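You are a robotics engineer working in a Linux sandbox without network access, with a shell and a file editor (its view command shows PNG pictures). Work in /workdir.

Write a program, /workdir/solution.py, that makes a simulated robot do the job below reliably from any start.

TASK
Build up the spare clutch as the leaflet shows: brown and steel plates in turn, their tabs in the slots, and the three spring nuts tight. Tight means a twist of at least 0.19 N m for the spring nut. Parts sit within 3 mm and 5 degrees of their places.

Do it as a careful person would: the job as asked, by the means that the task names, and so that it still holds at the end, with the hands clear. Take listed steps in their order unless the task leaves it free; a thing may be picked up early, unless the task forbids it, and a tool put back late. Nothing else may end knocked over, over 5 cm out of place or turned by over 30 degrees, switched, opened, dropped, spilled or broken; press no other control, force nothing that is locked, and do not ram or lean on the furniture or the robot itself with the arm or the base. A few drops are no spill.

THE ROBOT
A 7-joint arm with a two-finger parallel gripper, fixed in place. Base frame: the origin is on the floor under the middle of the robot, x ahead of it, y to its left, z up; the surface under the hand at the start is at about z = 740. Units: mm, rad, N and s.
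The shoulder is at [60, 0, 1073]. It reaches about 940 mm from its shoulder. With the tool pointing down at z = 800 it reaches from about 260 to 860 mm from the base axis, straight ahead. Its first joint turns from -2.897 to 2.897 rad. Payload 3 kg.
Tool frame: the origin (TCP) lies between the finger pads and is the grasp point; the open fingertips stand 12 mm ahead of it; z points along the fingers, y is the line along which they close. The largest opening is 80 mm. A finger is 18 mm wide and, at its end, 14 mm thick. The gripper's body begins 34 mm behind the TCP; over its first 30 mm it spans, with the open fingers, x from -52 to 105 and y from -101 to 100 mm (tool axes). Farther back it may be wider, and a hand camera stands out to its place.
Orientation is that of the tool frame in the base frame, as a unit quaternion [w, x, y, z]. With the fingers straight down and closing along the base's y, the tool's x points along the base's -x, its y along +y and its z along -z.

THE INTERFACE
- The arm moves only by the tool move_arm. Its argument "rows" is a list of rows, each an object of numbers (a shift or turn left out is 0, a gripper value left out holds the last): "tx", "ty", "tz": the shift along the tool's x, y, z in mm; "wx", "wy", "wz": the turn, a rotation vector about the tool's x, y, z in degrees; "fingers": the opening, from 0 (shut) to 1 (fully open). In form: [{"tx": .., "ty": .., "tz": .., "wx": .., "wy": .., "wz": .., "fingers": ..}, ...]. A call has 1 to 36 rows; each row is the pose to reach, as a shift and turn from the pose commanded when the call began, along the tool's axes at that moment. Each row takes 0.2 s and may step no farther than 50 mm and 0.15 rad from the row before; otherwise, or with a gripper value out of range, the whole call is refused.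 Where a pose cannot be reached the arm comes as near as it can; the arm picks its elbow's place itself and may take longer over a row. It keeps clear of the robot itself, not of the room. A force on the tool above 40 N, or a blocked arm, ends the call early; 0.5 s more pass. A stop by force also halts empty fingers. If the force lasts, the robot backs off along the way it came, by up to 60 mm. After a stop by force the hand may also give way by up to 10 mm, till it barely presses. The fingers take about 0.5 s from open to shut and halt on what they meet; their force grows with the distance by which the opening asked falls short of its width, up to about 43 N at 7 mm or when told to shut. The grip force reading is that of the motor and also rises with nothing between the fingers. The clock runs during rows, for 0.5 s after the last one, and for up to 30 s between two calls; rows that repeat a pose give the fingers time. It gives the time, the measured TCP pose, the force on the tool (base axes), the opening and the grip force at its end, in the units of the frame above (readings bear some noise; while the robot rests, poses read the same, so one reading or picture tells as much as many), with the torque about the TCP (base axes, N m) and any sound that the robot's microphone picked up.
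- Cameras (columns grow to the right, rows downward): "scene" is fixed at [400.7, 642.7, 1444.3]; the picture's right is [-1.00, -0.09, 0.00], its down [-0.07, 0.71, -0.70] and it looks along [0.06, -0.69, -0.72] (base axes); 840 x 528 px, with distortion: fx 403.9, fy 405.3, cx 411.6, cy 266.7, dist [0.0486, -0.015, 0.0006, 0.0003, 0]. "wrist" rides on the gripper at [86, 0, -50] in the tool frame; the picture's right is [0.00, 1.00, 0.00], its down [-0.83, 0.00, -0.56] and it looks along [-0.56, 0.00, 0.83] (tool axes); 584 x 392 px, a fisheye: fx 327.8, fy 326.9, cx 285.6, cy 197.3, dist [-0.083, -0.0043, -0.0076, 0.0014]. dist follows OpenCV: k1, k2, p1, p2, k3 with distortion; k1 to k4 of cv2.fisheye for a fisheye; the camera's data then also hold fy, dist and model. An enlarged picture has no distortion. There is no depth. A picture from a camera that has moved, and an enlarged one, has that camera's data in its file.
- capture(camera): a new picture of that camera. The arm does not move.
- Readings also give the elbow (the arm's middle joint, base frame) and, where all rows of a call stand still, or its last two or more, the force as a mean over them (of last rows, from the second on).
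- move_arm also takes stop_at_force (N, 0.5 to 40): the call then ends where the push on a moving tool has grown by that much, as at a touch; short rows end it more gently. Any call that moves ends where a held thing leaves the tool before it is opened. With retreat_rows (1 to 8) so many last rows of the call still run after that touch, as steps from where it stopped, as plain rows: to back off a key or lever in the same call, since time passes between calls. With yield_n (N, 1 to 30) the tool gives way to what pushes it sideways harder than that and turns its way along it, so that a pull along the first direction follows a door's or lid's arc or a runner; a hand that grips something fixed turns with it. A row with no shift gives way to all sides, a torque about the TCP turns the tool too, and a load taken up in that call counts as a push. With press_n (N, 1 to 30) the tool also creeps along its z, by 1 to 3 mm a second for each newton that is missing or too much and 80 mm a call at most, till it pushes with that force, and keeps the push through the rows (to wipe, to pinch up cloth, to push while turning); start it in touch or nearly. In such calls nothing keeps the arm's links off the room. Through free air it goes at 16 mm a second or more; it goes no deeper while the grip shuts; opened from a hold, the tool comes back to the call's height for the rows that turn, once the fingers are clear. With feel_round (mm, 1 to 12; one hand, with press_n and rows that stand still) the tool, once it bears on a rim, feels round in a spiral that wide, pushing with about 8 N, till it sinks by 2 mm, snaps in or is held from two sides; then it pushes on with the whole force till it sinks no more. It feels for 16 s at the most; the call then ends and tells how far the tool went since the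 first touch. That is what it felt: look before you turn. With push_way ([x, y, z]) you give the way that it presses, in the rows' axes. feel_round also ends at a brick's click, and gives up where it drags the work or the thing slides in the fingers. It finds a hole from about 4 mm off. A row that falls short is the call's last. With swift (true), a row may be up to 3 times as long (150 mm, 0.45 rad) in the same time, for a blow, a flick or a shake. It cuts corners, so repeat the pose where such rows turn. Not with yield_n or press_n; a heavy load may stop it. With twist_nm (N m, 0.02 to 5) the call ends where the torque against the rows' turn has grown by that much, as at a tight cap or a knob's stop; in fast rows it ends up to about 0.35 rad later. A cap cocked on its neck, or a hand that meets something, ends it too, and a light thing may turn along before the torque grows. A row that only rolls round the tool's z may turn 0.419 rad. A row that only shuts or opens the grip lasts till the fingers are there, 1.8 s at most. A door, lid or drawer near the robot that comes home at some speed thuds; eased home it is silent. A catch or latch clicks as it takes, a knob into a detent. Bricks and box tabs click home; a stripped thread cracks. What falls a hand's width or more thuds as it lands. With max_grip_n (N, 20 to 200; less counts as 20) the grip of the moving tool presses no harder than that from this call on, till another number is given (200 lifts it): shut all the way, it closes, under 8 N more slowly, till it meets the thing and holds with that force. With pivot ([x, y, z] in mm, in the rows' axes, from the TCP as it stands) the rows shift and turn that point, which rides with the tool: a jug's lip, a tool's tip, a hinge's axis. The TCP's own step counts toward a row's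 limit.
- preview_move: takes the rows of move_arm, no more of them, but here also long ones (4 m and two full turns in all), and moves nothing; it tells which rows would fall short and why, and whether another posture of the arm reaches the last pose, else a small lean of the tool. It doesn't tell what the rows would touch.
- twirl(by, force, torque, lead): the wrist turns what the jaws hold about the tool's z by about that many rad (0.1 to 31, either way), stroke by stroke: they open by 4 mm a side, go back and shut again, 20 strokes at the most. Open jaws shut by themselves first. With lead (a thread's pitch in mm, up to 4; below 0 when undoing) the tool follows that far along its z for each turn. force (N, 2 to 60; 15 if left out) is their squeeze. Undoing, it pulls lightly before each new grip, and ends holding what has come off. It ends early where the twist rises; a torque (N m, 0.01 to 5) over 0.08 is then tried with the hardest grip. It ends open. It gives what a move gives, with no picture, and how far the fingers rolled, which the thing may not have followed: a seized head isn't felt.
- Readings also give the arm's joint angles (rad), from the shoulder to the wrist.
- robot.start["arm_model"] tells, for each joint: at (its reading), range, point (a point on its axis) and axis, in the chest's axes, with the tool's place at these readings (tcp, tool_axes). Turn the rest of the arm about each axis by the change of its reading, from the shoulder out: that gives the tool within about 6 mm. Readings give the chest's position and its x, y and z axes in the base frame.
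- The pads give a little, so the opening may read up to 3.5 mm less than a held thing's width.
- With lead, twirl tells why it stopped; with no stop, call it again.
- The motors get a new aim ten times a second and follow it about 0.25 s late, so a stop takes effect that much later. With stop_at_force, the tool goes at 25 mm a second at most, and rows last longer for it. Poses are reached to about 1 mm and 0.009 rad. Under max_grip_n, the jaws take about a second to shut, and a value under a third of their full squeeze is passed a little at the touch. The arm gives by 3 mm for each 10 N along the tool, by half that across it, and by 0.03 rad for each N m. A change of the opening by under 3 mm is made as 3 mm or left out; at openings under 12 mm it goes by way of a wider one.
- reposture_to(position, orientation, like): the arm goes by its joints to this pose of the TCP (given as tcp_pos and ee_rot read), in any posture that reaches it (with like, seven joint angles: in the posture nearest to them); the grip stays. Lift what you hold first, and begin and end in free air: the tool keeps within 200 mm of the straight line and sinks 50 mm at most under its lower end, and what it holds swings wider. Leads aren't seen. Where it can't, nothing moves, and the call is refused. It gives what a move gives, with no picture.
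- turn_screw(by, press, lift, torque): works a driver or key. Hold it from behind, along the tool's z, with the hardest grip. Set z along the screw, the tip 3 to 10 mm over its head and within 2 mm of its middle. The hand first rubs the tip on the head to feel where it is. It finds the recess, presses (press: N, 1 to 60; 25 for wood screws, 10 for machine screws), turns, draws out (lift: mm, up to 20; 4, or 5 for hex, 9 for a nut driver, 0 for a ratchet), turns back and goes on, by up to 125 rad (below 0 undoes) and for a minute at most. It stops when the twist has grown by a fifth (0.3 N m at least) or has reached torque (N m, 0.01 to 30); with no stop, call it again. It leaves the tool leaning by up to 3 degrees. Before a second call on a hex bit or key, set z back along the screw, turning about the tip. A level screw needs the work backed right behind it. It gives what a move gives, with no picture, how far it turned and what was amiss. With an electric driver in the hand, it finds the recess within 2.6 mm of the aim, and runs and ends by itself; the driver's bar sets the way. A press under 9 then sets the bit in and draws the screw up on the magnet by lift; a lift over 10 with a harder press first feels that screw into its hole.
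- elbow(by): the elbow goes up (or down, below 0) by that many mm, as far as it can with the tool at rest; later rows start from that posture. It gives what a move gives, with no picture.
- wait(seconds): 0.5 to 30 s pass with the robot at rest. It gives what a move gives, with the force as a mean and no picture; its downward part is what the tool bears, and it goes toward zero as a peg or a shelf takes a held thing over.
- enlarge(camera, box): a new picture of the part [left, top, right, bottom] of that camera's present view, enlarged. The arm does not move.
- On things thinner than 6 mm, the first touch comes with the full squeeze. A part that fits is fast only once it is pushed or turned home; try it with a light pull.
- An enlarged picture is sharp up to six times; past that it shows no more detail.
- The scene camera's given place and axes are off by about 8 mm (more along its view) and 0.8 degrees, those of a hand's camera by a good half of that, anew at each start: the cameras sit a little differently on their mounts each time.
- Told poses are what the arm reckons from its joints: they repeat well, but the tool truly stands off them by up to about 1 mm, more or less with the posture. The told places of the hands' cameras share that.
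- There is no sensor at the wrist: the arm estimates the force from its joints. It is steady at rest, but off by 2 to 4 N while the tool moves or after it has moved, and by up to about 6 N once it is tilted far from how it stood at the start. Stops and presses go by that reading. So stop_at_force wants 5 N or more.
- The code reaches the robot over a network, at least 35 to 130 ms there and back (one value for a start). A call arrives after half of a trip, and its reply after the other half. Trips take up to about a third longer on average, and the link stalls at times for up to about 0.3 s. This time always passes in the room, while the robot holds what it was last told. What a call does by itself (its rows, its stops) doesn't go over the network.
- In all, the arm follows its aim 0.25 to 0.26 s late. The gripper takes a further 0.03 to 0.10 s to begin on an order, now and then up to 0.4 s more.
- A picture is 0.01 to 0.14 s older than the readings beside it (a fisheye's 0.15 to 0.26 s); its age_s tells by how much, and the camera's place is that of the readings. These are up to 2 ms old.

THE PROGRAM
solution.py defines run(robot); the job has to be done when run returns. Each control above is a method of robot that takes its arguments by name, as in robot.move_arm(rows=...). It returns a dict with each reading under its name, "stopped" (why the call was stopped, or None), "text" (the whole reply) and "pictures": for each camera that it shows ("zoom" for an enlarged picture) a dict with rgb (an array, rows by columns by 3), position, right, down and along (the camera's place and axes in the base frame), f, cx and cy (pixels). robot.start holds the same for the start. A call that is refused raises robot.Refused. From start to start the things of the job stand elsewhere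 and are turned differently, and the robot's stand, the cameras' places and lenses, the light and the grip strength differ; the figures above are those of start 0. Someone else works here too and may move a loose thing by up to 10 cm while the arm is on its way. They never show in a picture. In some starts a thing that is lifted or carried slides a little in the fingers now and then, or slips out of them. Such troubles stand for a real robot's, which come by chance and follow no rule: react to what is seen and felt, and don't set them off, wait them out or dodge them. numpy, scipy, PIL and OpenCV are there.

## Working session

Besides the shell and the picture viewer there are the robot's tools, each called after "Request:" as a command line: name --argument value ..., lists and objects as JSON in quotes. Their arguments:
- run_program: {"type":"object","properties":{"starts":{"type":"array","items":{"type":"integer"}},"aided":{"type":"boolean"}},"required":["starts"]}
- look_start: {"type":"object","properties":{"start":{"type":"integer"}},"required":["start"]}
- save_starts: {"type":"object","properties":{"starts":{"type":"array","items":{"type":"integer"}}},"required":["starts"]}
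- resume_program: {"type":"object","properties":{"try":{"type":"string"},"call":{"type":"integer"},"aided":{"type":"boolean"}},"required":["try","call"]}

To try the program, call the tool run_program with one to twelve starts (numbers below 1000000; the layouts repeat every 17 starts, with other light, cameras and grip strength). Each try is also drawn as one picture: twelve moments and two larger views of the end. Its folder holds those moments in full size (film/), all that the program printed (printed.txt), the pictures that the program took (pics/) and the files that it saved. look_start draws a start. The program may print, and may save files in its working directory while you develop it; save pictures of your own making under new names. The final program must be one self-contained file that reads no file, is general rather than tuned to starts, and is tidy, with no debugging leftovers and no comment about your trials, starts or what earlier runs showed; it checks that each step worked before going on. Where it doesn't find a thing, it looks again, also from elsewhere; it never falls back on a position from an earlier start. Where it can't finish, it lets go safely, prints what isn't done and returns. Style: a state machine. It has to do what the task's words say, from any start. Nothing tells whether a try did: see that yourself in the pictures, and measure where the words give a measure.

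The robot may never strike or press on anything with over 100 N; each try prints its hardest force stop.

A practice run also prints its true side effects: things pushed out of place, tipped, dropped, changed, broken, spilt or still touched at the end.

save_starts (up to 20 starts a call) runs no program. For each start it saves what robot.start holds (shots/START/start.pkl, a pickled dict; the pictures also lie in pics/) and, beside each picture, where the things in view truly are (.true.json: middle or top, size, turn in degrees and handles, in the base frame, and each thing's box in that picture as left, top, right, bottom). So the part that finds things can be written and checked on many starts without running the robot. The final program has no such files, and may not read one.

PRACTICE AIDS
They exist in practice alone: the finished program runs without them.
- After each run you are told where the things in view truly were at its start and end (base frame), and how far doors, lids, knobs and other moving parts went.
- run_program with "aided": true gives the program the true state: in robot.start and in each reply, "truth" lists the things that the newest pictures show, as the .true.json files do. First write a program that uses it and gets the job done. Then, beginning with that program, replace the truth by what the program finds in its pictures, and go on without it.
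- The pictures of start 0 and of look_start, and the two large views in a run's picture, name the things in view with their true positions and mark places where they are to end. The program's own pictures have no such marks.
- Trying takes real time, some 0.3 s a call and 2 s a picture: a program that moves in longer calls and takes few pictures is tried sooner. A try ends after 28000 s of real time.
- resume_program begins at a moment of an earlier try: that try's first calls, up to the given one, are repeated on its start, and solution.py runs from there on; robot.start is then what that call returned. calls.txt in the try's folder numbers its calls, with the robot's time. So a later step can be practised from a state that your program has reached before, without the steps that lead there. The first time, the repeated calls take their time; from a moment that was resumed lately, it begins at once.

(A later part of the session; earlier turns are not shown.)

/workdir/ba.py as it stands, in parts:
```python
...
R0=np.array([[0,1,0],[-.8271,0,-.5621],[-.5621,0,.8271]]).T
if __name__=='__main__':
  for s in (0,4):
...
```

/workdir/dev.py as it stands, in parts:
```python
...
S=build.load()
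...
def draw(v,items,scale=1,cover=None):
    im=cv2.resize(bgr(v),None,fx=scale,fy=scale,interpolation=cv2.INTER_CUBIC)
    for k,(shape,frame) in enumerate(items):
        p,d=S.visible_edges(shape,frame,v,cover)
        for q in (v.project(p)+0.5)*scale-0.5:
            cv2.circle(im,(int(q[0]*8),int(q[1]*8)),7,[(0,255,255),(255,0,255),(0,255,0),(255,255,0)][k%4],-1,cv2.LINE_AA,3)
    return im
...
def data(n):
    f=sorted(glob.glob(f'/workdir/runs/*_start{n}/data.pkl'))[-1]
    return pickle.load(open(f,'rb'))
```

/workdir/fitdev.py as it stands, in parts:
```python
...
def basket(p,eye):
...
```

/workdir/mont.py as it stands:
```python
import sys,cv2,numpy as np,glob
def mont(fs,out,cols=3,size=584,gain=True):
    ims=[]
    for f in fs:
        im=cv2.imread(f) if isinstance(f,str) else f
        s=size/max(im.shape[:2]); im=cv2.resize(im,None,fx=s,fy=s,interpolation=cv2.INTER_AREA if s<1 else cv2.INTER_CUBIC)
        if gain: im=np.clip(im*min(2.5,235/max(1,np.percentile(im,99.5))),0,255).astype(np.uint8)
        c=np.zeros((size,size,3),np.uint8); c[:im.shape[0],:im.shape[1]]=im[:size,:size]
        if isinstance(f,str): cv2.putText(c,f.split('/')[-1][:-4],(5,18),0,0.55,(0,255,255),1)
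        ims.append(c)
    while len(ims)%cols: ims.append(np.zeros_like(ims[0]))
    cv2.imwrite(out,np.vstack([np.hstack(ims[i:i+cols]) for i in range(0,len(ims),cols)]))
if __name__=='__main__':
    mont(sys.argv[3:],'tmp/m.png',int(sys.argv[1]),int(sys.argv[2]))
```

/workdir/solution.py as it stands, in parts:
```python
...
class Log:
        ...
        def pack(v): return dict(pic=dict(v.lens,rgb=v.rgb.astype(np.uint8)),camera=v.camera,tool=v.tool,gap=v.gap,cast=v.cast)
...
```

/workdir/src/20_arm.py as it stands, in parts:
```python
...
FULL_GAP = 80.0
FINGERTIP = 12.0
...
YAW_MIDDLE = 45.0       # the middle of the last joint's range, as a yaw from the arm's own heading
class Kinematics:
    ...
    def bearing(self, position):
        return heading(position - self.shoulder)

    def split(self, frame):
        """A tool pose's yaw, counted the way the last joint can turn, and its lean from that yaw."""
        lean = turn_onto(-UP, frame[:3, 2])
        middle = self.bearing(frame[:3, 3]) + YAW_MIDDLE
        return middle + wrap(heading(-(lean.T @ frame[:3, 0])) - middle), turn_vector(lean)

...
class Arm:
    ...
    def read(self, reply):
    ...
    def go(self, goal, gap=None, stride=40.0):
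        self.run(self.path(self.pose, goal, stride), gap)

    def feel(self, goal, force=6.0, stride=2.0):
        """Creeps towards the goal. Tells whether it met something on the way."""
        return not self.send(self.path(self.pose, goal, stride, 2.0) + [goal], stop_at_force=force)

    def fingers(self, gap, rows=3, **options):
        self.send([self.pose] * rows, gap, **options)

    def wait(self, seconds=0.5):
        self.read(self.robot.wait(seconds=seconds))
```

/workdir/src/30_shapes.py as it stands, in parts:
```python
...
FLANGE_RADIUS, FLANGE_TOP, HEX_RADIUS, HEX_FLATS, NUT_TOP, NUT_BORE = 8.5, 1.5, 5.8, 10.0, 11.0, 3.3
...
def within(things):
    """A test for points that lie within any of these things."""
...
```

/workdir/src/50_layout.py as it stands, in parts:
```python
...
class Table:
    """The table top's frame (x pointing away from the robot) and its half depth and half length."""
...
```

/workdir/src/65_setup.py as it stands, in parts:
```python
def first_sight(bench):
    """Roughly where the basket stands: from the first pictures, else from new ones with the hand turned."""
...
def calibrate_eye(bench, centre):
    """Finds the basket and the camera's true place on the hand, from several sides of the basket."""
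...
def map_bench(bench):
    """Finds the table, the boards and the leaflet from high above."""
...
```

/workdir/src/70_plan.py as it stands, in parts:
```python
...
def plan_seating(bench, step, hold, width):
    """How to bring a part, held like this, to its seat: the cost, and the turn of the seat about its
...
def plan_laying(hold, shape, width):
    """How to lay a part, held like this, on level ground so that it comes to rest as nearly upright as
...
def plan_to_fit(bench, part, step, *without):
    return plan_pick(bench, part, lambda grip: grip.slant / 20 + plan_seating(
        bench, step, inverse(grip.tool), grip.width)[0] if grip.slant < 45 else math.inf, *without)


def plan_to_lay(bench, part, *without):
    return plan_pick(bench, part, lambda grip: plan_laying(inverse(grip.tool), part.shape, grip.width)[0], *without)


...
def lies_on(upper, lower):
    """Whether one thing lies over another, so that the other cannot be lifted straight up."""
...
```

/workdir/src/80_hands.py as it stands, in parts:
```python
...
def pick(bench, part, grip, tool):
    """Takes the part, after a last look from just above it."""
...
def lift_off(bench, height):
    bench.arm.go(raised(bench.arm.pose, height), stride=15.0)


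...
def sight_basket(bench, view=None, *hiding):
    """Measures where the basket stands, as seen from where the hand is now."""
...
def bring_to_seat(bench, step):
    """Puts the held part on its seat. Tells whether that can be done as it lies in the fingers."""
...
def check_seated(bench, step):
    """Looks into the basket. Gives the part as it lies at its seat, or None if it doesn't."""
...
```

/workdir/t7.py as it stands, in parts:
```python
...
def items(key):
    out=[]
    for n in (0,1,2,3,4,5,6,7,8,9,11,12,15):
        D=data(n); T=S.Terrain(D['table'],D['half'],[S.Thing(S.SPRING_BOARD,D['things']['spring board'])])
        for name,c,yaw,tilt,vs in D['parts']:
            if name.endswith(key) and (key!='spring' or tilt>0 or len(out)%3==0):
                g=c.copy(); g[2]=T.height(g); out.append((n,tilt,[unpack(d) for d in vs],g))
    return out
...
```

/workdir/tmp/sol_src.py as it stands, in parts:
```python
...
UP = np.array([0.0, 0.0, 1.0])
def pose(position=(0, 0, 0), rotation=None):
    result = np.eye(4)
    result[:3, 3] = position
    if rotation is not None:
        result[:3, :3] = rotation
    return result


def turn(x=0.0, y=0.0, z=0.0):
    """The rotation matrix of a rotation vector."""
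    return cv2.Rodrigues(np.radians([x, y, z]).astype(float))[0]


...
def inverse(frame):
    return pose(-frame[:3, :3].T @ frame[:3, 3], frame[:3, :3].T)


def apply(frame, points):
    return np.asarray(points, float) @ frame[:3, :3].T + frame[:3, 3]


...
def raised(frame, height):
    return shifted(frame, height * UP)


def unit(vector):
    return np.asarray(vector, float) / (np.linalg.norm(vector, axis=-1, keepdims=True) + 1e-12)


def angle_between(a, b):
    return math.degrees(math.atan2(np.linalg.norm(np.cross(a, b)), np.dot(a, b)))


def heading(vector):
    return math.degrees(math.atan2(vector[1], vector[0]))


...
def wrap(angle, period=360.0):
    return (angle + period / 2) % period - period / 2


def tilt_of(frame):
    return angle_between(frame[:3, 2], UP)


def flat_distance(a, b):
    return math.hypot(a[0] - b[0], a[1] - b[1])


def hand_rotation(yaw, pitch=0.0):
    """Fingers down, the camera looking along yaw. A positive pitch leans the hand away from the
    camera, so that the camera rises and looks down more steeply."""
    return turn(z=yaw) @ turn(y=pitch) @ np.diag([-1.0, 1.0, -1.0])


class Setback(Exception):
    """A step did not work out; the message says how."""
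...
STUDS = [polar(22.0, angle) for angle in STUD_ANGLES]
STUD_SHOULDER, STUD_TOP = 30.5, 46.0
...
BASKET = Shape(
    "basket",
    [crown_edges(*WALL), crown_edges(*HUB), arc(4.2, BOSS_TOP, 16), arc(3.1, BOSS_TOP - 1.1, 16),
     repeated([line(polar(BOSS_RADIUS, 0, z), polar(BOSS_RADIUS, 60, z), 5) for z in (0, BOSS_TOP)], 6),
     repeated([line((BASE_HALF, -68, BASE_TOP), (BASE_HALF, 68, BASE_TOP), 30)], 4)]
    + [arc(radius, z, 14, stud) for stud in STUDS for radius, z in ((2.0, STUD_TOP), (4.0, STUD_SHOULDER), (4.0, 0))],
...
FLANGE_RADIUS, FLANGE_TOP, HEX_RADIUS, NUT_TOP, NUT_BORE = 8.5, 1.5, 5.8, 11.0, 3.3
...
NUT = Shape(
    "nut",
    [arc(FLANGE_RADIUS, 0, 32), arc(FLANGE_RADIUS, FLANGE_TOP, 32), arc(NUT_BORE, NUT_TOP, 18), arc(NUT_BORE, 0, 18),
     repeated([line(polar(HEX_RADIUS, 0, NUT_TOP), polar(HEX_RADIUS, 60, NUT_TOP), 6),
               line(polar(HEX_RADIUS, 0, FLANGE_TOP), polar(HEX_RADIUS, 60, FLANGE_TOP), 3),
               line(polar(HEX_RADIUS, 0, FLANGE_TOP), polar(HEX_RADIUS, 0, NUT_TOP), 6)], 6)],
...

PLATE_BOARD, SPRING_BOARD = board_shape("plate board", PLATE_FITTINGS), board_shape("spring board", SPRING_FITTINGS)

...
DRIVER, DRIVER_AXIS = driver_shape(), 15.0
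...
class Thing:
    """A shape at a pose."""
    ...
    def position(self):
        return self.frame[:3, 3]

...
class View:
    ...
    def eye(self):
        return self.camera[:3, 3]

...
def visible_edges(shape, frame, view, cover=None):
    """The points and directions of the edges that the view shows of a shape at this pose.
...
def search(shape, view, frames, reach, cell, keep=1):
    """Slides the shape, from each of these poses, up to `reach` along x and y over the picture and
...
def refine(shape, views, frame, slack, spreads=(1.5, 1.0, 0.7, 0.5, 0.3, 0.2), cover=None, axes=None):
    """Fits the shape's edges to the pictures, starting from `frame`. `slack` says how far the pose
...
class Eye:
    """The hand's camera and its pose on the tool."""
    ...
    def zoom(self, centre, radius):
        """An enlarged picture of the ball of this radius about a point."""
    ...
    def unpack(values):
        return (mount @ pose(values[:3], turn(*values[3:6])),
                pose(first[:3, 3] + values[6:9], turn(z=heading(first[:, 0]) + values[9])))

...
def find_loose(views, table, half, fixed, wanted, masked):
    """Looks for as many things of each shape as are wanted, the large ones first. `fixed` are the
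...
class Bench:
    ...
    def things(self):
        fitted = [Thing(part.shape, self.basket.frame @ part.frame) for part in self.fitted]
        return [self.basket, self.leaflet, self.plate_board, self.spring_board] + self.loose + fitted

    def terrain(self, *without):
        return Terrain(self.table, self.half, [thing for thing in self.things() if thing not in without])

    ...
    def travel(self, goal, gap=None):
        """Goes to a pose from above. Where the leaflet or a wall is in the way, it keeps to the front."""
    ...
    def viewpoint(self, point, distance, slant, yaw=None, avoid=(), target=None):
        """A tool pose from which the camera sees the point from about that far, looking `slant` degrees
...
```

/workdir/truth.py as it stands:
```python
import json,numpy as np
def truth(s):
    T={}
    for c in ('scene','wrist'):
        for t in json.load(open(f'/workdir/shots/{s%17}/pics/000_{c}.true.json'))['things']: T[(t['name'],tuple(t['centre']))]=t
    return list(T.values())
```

```bash
cd /workdir && python3 - <<'EOF'
s=open('/workdir/src/20_arm.py').read()
old=s[s.index('    def fingers(self'):s.index('    def wait(')]
new='''    def fingers(self, gap, **options):
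        self.read(self.robot.move_arm(rows=[{"fingers": float(np.clip(gap / FULL_GAP, 0.0, 1.0))}] * 3, **options))

    def roll(self, angle, step, **options):
        """Turns the tool about its own axis, clockwise seen from behind. Tells whether it got there."""
        angles = np.linspace(0.0, angle, math.ceil(abs(angle) / step) + 1)[1:].tolist() + [angle]
        return not self.read(self.robot.move_arm(rows=[{"wz": value} for value in angles], **options))["stopped"]

'''
s=s.replace(old,new)
open('/workdir/src/20_arm.py','w').write(s)
EOF
cat > src/85_nuts.py <<'EOF'
# ----------------------------------------------------------------------------------------------
# Screwing the nuts down
# ----------------------------------------------------------------------------------------------

STROKE = 240.0          # a multiple of 60 degrees, so that the pads meet flats again
NUT_OPENING = 18.0
SEATED_TWIST, MOST_TWIST = 0.3, 0.55


def stud_frame(bench, index):
    return bench.basket.frame @ pose(STUDS[index])


def sight_nut(bench, index):
    """Looks at a nut on its stud from just above. Gives its height over the basket's floor, and the
    heading of one of its corners."""
    foot = stud_frame(bench, index)
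    above = raised(pose(foot[:3, 3], hand_rotation(bench.bearing(foot[:3, 3]) + YAW_MIDDLE)), STUD_TOP + 42)
    bench.travel(above, NUT_OPENING)
    sight_basket(bench)
    foot = stud_frame(bench, index)
    view = bench.eye.zoom(foot[:3, 3] + 43 * UP, 20)
    frames = [foot @ pose(height * UP, turn(z=spin)) for height in np.arange(34.0, 47.0) for spin in range(0, 60, 6)]
    cover = within([bench.basket])
    fits = [refine(NUT, [view], frame, (0.2, 0.2, 2, 0.5, 0.5, 5), (0.7, 0.5, 0.3, 0.2), cover)
            for _, frame in search(NUT, view, frames, 0.4, 0.4, 4)]
    frame, quality = max(fits, key=lambda fit: fit[1])
    debug('nut', [view], [(NUT, frame)], quality, cover)  # DEV
    print('      nut at', (inverse(foot) @ frame)[:3, 3].round(2), 'yaw %.1f' % wrap(heading(frame[:, 0]), 60))  # DEV
    if quality < 0.4:
        raise Setback("the nut is not to be made out on its stud")
    return frame[2, 3] - foot[2, 3], heading(frame[:, 0])


def grip_nut(bench, index, height, corner, lead):
    """Takes the nut by two flats, with the wrist this far round from the middle of its range."""
    arm, foot = bench.arm, stud_frame(bench, index)[:3, 3]
    yaw = bench.bearing(foot) + YAW_MIDDLE + lead
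    tool = pose(foot + (height + FLANGE_TOP + 1.8 + FINGERTIP) * UP, hand_rotation(yaw + wrap(corner - yaw, 60)))
    arm.go(raised(tool, 14), NUT_OPENING)
    arm.feel(tool, TOUCH)
    if arm.position[2] > tool[2, 3] + 2.5:
        raise Setback("the fingers met something on their way to the nut")
    shut_on_nut(arm)


def shut_on_nut(arm):
    arm.fingers(0, max_grip_n=HARD_GRIP)
    if not -2.0 < arm.gap - HEX_FLATS < 2.5:
        raise Setback("the fingers missed the nut")


def run_down(arm, strokes):
    """Turns the gripped nut stroke by stroke, till the twist rises."""
    for stroke in range(strokes):
        if stroke:
            arm.fingers(NUT_OPENING)
            arm.roll(-STROKE, 22.0)
            shut_on_nut(arm)
        done = arm.roll(STROKE, 16.0, twist_nm=SEATED_TWIST)
        print('      stroke', done, arm.gap, arm.force, arm.position, arm.reply['torque'], 'yaw %.1f' % arm.kinematics.split(arm.pose)[0])  # DEV
        if not done:
            return


def tighten(arm):
    """Turns the gripped nut on till it stands against the hardest grip: then its corners force the
    fingers apart, which takes well over the twist that is asked. Tells whether that came about."""
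    shut = arm.gap
    for _ in range(8):
        done = arm.roll(18.0, 3.0, twist_nm=MOST_TWIST)
        print('      tighten', done, arm.gap, arm.force, arm.reply['torque'], arm.reply['grasp_force'], 'yaw %.1f' % arm.kinematics.split(arm.pose)[0])  # DEV
        if not done or arm.gap > shut + 0.45:
            return True
    return False


EOF
cat > src/90_job.py <<'EOF'
# ----------------------------------------------------------------------------------------------
# The job, as a state machine: each state is a method that gives the next state
# ----------------------------------------------------------------------------------------------

MOST_SETBACKS = 10      # in any one step of the leaflet


class Job:
    def __init__(self, robot):
        self.bench = Bench(robot)
        self.part = None                # the loose part that is being dealt with
        self.plan = None                # the grip on it and the tool's pose for that
        self.tight = 0                  # how many nuts are tight
        self.setbacks = collections.Counter()
        self.searches = 0
        self.hints = []                 # where a lost part may be

    @property
    def step(self):
        return STEPS[len(self.bench.fitted)]

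    def run(self):
        state = self.calibrate
        while state is not None:
            trace(self, state)  # DEV
            try:
                state = state()
            except (Setback, self.bench.robot.Refused) as setback:
                state = self.after_setback(state, setback)

    def after_setback(self, state, setback):
        print("Setback: %s." % setback)
        bench = self.bench
        stage = len(bench.fitted), self.tight
        self.setbacks[stage] += 1
        if self.setbacks[stage] > MOST_SETBACKS or state == self.give_up:
            return None if state == self.give_up else self.give_up
        if STRICT: return None  # DEV
        return self.choose

    def calibrate(self):
        calibrate_eye(self.bench, first_sight(self.bench))
        return self.map

    def map(self):
        map_bench(self.bench)
        return self.survey

    def survey(self):
        bench = self.bench
        views = look_over(bench, lattice(bench, bench.plate_board.position, (-75, 75)))
        frame, _ = refine(PLATE_BOARD, views, bench.plate_board.frame, (3, 3, 1, 0.1, 0.1, 1), (3, 2, 1.5, 1, 0.7, 0.5))
        bench.plate_board = Thing(PLATE_BOARD, frame)
        more = look_over(bench, lattice(bench, bench.spring_board.position, (-175, 0, 175)))
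        frame, _ = refine(SPRING_BOARD, more, bench.spring_board.frame, (3, 3, 1, 0.1, 0.1, 1), (3, 2, 1.5, 1, 0.7, 0.5))
        bench.spring_board = Thing(SPRING_BOARD, frame)
        take_stock(bench, views + more)
        return self.choose

    def choose(self):
        bench = self.bench
        if sum(part.shape is NUT for part in bench.fitted) > self.tight:
            return self.screw
        if len(bench.fitted) == len(STEPS):
            return self.finish
        parts = [part for part in bench.loose if part.shape is self.step.shape]
        if not parts:
            raise Setback("no %s is known" % self.step.shape.name)
        self.part = min(parts, key=lambda part: flat_distance(part.position, bench.basket.position))
        return self.inspect

    def inspect(self):
        bench = self.bench
        part = inspect(bench, self.part)
        bench.loose[bench.loose.index(self.part)] = self.part = part
        others = [other for other in bench.loose if other is not part and other.shape is not DRIVER]
        for other in others:
            if lies_on(other, part):
                self.part = other
                return self.inspect
        self.plan = plan_to_fit(bench, part, self.step) if part.shape is self.step.shape else None
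        if self.plan:
            return self.pick_to_fit
        self.plan = plan_to_lay(bench, part)
        if self.plan:
            return self.pick_to_park
        raise Setback("there is no way to take the %s" % part.shape.name)

    def pick_to_fit(self):
        pick(self.bench, self.part, *self.plan)
        return self.fit

    def pick_to_park(self):
        pick(self.bench, self.part, *self.plan)
        return self.park

    def park(self):
        self.part = park(self.bench)
        return self.inspect if self.part.shape is self.step.shape else self.choose

    def fit(self):
        return self.check if bring_to_seat(self.bench, self.step) else self.park

    def check(self):
        part = check_seated(self.bench, self.step)
        if part is None:
            raise Setback("the %s is not in its seat" % self.step.shape.name)
        self.bench.fitted.append(part)
        return self.choose

    def screw(self):
        bench, arm = self.bench, self.bench.arm
        height, corner = sight_nut(bench, self.tight)
        seated = height < NUT_SEAT + 0.6
        grip_nut(bench, self.tight, height, corner, 60 if seated else STROKE / 2)
        if not seated:
            run_down(arm, 4)
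        elif tighten(arm):
            self.tight += 1
        arm.fingers(NUT_OPENING)
        lift_off(bench, 20)
        return self.choose

    def finish(self):
        lift_off(self.bench, 120)
        print("The clutch is built and its three nuts are tight.")

    def give_up(self):
        print("Not done.")


def run(robot):
    robot = Dev(robot)  # DEV
    try:  # DEV
        Job(robot).run()
    finally:  # DEV
        robot.save()  # DEV
EOF
cat >> src/65_setup.py <<'EOF'
def lattice(bench, centre, offsets):
    """Points round a centre, row by row to and fro."""
    return [centre + bench.table.frame[:3, :3] @ (x, y, 0)
            for index, x in enumerate(offsets) for y in offsets[::1 if index % 2 else -1]]


def look_over(bench, points):
    """Pictures from above of the table round these points, or as near them as the hand can come."""
    views = []
    for point in points:
        for inward in (0, 50, 100):
            aim = point + inward * unit((bench.arm.kinematics.shoulder - point) * (1, 1, 0))
            aim[2] = min(bench.terrain().height(aim), bench.table.height + 60)
            try:
                frame = bench.viewpoint(aim, 270, 5)
            except Setback:
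                continue
            bench.travel(frame, FULL_GAP)
            views.append(bench.eye.zoom(aim, 125 + inward / 2))
            break
    return views


def take_stock(bench, views):
    """Adds to the loose things those missing ones that the pictures show."""
    wanted = collections.Counter([DRIVER] + [step.shape for step in STEPS])
    wanted.subtract(thing.shape for thing in bench.loose + bench.fitted)
    bench.loose += find_loose(views, bench.table, bench.things(), wanted, [bench.basket, bench.leaflet] + bench.loose)
    print('   stock', [(t.shape.name, t.position.round().tolist(), round(tilt_of(t.frame))) for t in bench.loose])  # DEV


EOF
cat > src/95_dev.py <<'EOF'


import pickle, time, os
np.set_printoptions(precision=2, suppress=True, linewidth=200)
VERBOSE = False
STRICT = True
LOG = dict(views=[], states=[], fits=[], calls=[])
_view_of = Eye.view_of
def view_of(self, picture):
    v = _view_of(self, picture); v.number = len(LOG['views'])
    LOG['views'].append(dict(lens=v.lens, camera=v.camera, tool=v.tool, gap=v.gap, cast=v.cast, call=Dev.calls, truth=Dev.truth,
                             jpg=cv2.imencode('.jpg', np.asarray(picture['rgb'])[..., ::-1], [cv2.IMWRITE_JPEG_QUALITY, 97, cv2.IMWRITE_JPEG_SAMPLING_FACTOR, cv2.IMWRITE_JPEG_SAMPLING_FACTOR_444])[1]))
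    return v
Eye.view_of = view_of
class Dev:
    calls = 0; truth = None; now = 0
    def __init__(s, robot): s._r = robot; s.start = robot.start; s.Refused = robot.Refused
    def __getattr__(s, n):
        f = getattr(s._r, n)
        def g(**kw):
            r = f(**kw); Dev.calls += 1; Dev.now = r.get('time', Dev.now)
            if r.get('pictures'): Dev.truth = r.get('truth')
            LOG['calls'].append((n, kw, {k: v for k, v in r.items() if k not in ('pictures',)}))
            for l in r['text'].split('\n'):
                if any(w in l for w in ('sound', 'heard', 'thud', 'click', 'crack', 'left the tool', 'fell short')): print('   !!', Dev.calls, n, l[:200])
            return r
        return g
    def save(s):
        LOG['start'] = {k: v for k, v in s.start.items() if k != 'pictures'}
        pickle.dump(LOG, open('log.pkl', 'wb'))
TRUE_NAME = {'pusher': 'pusher', 'spring': 'red', 'nut': 'spring nut', 'pressure plate': 'pressure', 'brown plate': 'brown', 'steel plate': 'steel', 'basket': 'basket'}
def debug(tag, views, items, quality, cover=None):
    shape, frame = items[0]; text = ''
    truth = LOG['views'][views[-1].number]['truth']
    if truth:
        mid = apply(frame, sum(shape.bounds) / 2 if shape is not BASKET else (0, 0, 1))
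        c = [t for t in truth if TRUE_NAME[shape.name] in t['name'] and 'board' not in t['name']]
        if c:
            t = min(c, key=lambda t: np.linalg.norm(mid - t['centre'])); text = 'err %s tilt %s yaw %s' % ((mid - t['centre']).round(1), t['tilt'], t['yaw'])
    LOG['fits'].append((tag, [v.number for v in views], shape.name, frame, quality, [visible_edges(shape, frame, v, cover)[0].astype(np.float32) for v in views]))
    print('    #%d %s %s v%d q %.2f %s tilt %.1f yaw %.1f %s' % (len(LOG['fits']) - 1, tag, shape.name, views[-1].number, quality, frame[:3, 3].round(1), tilt_of(frame), heading(frame[:, 0]), text))
def trace(job, state):
    b = job.bench; pack = lambda t: None if t is None else (t.shape.name, t.frame)
    LOG['states'].append(dict(state=state.__name__, call=Dev.calls, views=len(LOG['views']), mount=b.eye.mount, cast=b.eye.cast, lens=b.eye.lens, size=b.eye.size, table=b.table and (b.table.frame, b.table.half),
        fixed=[pack(t) for t in (b.basket, b.leaflet, b.plate_board, b.spring_board)], loose=[pack(t) for t in b.loose], fitted=[pack(t) for t in b.fitted], held=pack(b.held), held_width=b.held_width, part=pack(job.part), tight=job.tight, reply={k: v for k, v in b.arm.reply.items() if k != 'pictures'}))
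    if state.__name__ != 'choose': print('[%d] %s step %d call %d t %.0f cpu %.0f' % (len(LOG['states']) - 1, state.__name__, len(b.fitted), Dev.calls, Dev.now, time.process_time()))
EOF
cat > build.py <<'EOF'
import sys,glob,re
def source(upto='99'):
    return ''.join(open(f).read() for f in sorted(glob.glob('/workdir/src/*.py')) if f.split('/')[-1][:2]<=upto)
def load(upto='99'):
    import types
    m=types.ModuleType('sol'); sys.modules['sol']=m; src=source(upto); open('/workdir/tmp/sol_src.py','w').write(src)
    exec(compile(src,'/workdir/tmp/sol_src.py','exec'),m.__dict__); return m
def final():
    src=''.join(l for l in source('94').splitlines(True) if not l.rstrip().endswith('# DEV'))
    return src.replace('        Job(robot).run()','    Job(robot).run()').rstrip()+'\n'
if __name__=='__main__':
    if sys.argv[1:]==['final']: src=final()
    else:
        src=source(sys.argv[1] if len(sys.argv)>1 else '99')
        for f in sys.argv[2:]: src+='\n\n'+open(f).read()
    open('/workdir/solution.py','w').write(src); compile(src,'solution.py','exec'); print(len(src.split('\n')),'lines')
EOF
cat > t9.py <<'EOF'
# offline: stock + plans from stored surveys
from dev import *
import sys,collections,types
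class FakeRobot:
    def __init__(s,n): s.start=pickle.load(open(f'/workdir/shots/{n}/start.pkl','rb'))
for n in map(int,sys.argv[1:]):
    D=data(n); V=[unpack(d) for d in D['survey']]; t=time.time()
    b=S.Bench(FakeRobot(n)); b.table=S.Table(D['table'],D['half'])
    B,q=S.refine(S.SPRING_BOARD,V,D['things']['spring board'],(3,3,1,0.1,0.1,1),(3,2,1.5,1,0.7,0.5))
    b.basket,b.leaflet,b.spring_board,b.plate_board=[S.Thing(S.BASKET,D['things']['basket']),S.Thing(S.LEAFLET,D['things']['leaflet']),S.Thing(S.SPRING_BOARD,B),S.Thing(S.PLATE_BOARD,D['things']['plate board'])]
    want=collections.Counter({S.DRIVER:1,S.COVER:1,S.BROWN:1,S.PUSHER:1,S.SPRING:3,S.NUT:3})
    b.loose=S.find_loose(V,b.table,b.things(),want,[b.basket,b.leaflet])
    print('start',n,len(b.loose),'found %.1fs'%(time.time()-t))
    for p in b.loose:
        if p.shape is S.DRIVER: continue
        k=[s.shape for s in S.STEPS].index(p.shape)
        b.fitted=[S.Thing(s.shape,b.basket.frame@s.frame) for s in S.STEPS[:k]]
        t=time.time(); plan=S.plan_to_fit(b,p,S.STEPS[k]); how='fit'
        if not plan: plan=S.plan_to_lay(b,p); how='lay'
        on=[o.shape.name for o in b.loose if o is not p and S.lies_on(o,p)]
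        if plan:
            g,T=plan; H=S.inverse(g.tool)
            extra=S.plan_seating(b,S.STEPS[k],H,g.width) if how=='fit' else S.plan_laying(H,p.shape,g.width)
            print('  %-14s tilt %3.0f r %3.0f %s slant %3.0f lean %3.0f w %.0f open %.0f cost %.1f at %s seq %.1f %s %.1fs'%(p.shape.name,S.tilt_of(p.frame),np.hypot(*p.position[:2]),how,g.slant,S.angle_between(T[:3,2],-S.UP),g.width,g.opening,g.cost,H[:3,3].round(1),extra[0],np.round(extra[1] if how=='lay' else extra[1][1],1),time.time()-t),on)
        else: print('  %-14s tilt %3.0f NO PLAN'%(p.shape.name,S.tilt_of(p.frame)),on)
EOF
python3 t9.py 0 8
```

```text
start 0 9 found 20.6s
  pressure plate tilt   0 r 667 fit slant   0 lean   0 w 23 open 37 cost 0.9 at [-5.5 -0.  21. ] seq 1.5 0.0 1.5s []
  brown plate    tilt   0 r 683 fit slant   0 lean   0 w 14 open 28 cost 0.0 at [  0.  -44.6   9. ] seq 6.2 22.7 1.2s []
  pusher         tilt 178 r 687 lay slant 140 lean  38 w 16 open 30 cost 1.7 at [-5.5  0.  10. ] seq 25.2 [-31.   16.4] 0.6s []
  spring         tilt   1 r 530 fit slant   0 lean   1 w 15 open 29 cost 0.0 at [0.  0.  8.5] seq 1.3 0.0 2.6s []
  spring         tilt   2 r 393 fit slant   0 lean   2 w 15 open 29 cost 0.0 at [0.  0.  8.5] seq 1.3 0.0 2.9s []
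  spring         tilt   2 r 676 fit slant   0 lean   2 w 15 open 29 cost 0.5 at [3.  0.  8.5] seq 1.2 0.0 2.9s []
  nut            tilt 104 r 573 lay slant 100 lean   6 w 17 open 31 cost 4.3 at [2.3 0.  9.9] seq 22.0 [ 0.  16.7] 1.1s []
  nut            tilt   1 r 497 fit slant   0 lean   1 w 10 open 24 cost 0.5 at [ 3.   0.  15.5] seq 1.2 0.0 11.8s []
  nut            tilt   1 r 450 fit slant   0 lean   1 w 10 open 24 cost 0.0 at [ 0.   0.  15.5] seq 1.2 0.0 11.7s []
start 8 9 found 21.7s
  pressure plate tilt  13 r 823 fit slant   0 lean  13 w 23 open 37 cost 0.9 at [-5.5 -0.  21. ] seq 1.4 0.0 1.6s []
  brown plate    tilt  13 r 814 fit slant   0 lean  13 w 14 open 28 cost 0.0 at [ 0.  44.6  9. ] seq 6.0 22.7 1.3s ['pressure plate']
  pusher         tilt 179 NO PLAN []
  spring         tilt   3 r 729 fit slant   0 lean   3 w 15 open 29 cost 0.0 at [0.  0.  8.5] seq 1.8 0.0 2.6s []
  spring         tilt  87 r 536 lay slant  90 lean   6 w 15 open 23 cost 2.8 at [-3.  0. 10.] seq 18.0 [ 0.  16.8] 0.6s []
  spring         tilt   5 r 708 fit slant   0 lean   5 w 15 open 29 cost 0.0 at [0.  0.  8.5] seq 1.8 0.0 2.6s []
  nut            tilt  71 r 679 lay slant  90 lean  20 w 10 open 24 cost 1.7 at [12.5  0.  10. ] seq 22.2 [10.  15.7] 5.8s []
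  nut            tilt   2 r 553 fit slant   0 lean   2 w 10 open 24 cost 0.0 at [ 0.   0.  15.5] seq 1.2 0.0 11.4s []
  nut            tilt   1 r 760 fit slant   0 lean   1 w 10 open 24 cost 0.0 at [ 0.   0.  15.5] seq 1.2 0.0 11.9s []
```

```bash
cd /workdir && cat > t10.py <<'EOF'
from dev import *
import sys,collections,cProfile,pstats
S.VERBOSE=True
n=int(sys.argv[1])
D=data(n); V=[unpack(d) for d in D['survey']]; t=time.time()
table=S.Table(D['table'],D['half'])
B,q=S.refine(S.SPRING_BOARD,V,D['things']['spring board'],(3,3,1,0.1,0.1,1),(3,2,1.5,1,0.7,0.5))
fixed=[S.Thing(S.BASKET,D['things']['basket']),S.Thing(S.LEAFLET,D['things']['leaflet']),S.Thing(S.SPRING_BOARD,B),S.Thing(S.PLATE_BOARD,D['things']['plate board'])]
want=collections.Counter({S.DRIVER:1,S.COVER:1,S.BROWN:1,S.PUSHER:1,S.SPRING:3,S.NUT:3})
pr=cProfile.Profile(); pr.enable()
L=S.find_loose(V,table,fixed,want,fixed[:2])
pr.disable()
if len(sys.argv)>2: pstats.Stats(pr).sort_stats('cumtime').print_stats(18)
mont([draw(v,[(t.shape,t.frame) for t in L]) for v in V],'tmp/m.png',3,480)
EOF
python3 t10.py 0 p | cut -c1-150
```

```text
   spot nut driver 0.75 [ 399. -282.  757.] 1 q 0.56 [ 396.8 -300.9  763.1] 0 -15.0
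   spot nut driver 0.72 [ 401. -200.  757.] 1 q 0.37 [ 381.  -222.7  745.7] 0 2.3
   spot nut driver 0.3 [ 592. -351.  757.] 2 q 0.22 [ 557.4 -330.6  757.9] 0 -1.7
   spot pressure plate 0.96 [ 634. -199.  757.] 2 q 0.7 [ 636.1 -199.3  757.5] 0 -0.7
   spot brown plate 0.57 [ 591. -343.  757.] 2 q 0.8 [ 590.1 -343.4  756.8] 0 0.1
   spot pusher 0.84 [ 402. -195.  757.] 2 q 0.26 [ 403.2 -196.9  751.6] 4 6.9
   spot pusher 0.72 [ 404. -283.  757.] 1 q 0.33 [ 394.1 -277.8  754.4] 45 3.0
   spot pusher 0.6 [ 588. -346.  757.] 2 q 0.7 [ 591.2 -349.2  753.4] 178 0.2
   spot pusher 0.57 [ 391. -197.  757.] 1 q 0.33 [ 394.6 -199.3  772.9] 43 -15.8
   spot spring 0.83 [ 513. -129.  757.] 1 q 0.8 [ 513.1 -133.3  758.1] 1 -0.7
   spot spring 0.79 [ 368. -138.  757.] 1 q 0.8 [ 367.4 -140.9  757.3] 2 0.2
   spot spring 0.77 [ 522. -426.  757.] 1 q 0.82 [ 523.3 -428.6  747.7] 2 1.6
   spot nut 0.87 [ 398. -408.  757.] 2 q 0.44 [ 401.3 -408.9  754. ] 104 2.9
   spot nut 0.84 [ 452. -211.  757.] 2 q 0.69 [ 450.1 -210.3  749.2] 1 -0.6
   spot nut 0.81 [ 431. -137.  757.] 1 q 0.65 [ 428.5 -136.4  749.5] 1 -1.0
   spot nut 0.8 [ 466. -362.  757.] 2 q 0.69 [ 465.7 -359.7  749.8] 4 -0.6
   spot nut 0.71 [ 399. -208.  757.] 2 q 0.32 [ 405.7 -200.1  769.5] 142 -9.7
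   spot nut 0.65 [ 393. -261.  757.] 2 q 0.29 [ 393.6 -261.4  769.3] 140 -9.3
   spot nut 0.64 [ 400. -272.  757.] 2 q 0.25 [ 393.2 -276.2  754.3] 176 5.2
         2221985 function calls (2221741 primitive calls) in 22.626 seconds

   Ordered by: cumulative time
   List reduced from 295 to 18 due to restriction <18>

   ncalls  tottime  percall  cumtime  percall filename:lineno(function)
        1    0.005    0.005   22.626   22.626 /workdir/tmp/sol_src.py:1161(find_loose)
       19    0.001    0.000   19.518    1.027 /workdir/tmp/sol_src.py:1022(identify)
       81    0.007    0.000   19.297    0.238 /workdir/tmp/sol_src.py:848(locate)
      481    0.399    0.001   15.507    0.032 /workdir/tmp/sol_src.py:725(search)
     4047    9.579    0.002    9.579    0.002 {matchTemplate}
      151    0.187    0.001    3.752    0.025 /workdir/tmp/sol_src.py:770(refine)
      535    0.006    0.000    3.440    0.006 /workdir/tmp/sol_src.py:676(flatten)
     2100    1.153    0.001    2.785    0.001 /workdir/tmp/sol_src.py:662(shows)
     5103    0.443    0.000    2.027    0.000 /workdir/tmp/sol_src.py:318(seen_from)
       54    0.015    0.000    1.718    0.032 /workdir/tmp/sol_src.py:1046(colour_spots)
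     2800    0.351    0.000    1.619    0.001 /workdir/tmp/sol_src.py:752(nearest_edges)
     1413    0.165    0.000    1.366    0.001 /workdir/tmp/sol_src.py:713(visible_edges)
    42036    1.357    0.000    1.357    0.000 {method 'reduce' of 'numpy.ufunc' objects}
     1653    0.002    0.000    1.236    0.001 /workdir/tmp/sol_src.py:779(<genexpr>)
    25035    0.302    0.000    1.156    0.000 /workdir/tmp/sol_src.py:655(project)
       54    0.022    0.000    1.084    0.020 /workdir/tmp/sol_src.py:684(colours)
     2881    0.035    0.000    1.024    0.000 {built-in method builtins.sum}
    16800    0.300    0.000    0.856    0.000 /workdir/tmp/sol_src.py:760(<genexpr>)
```

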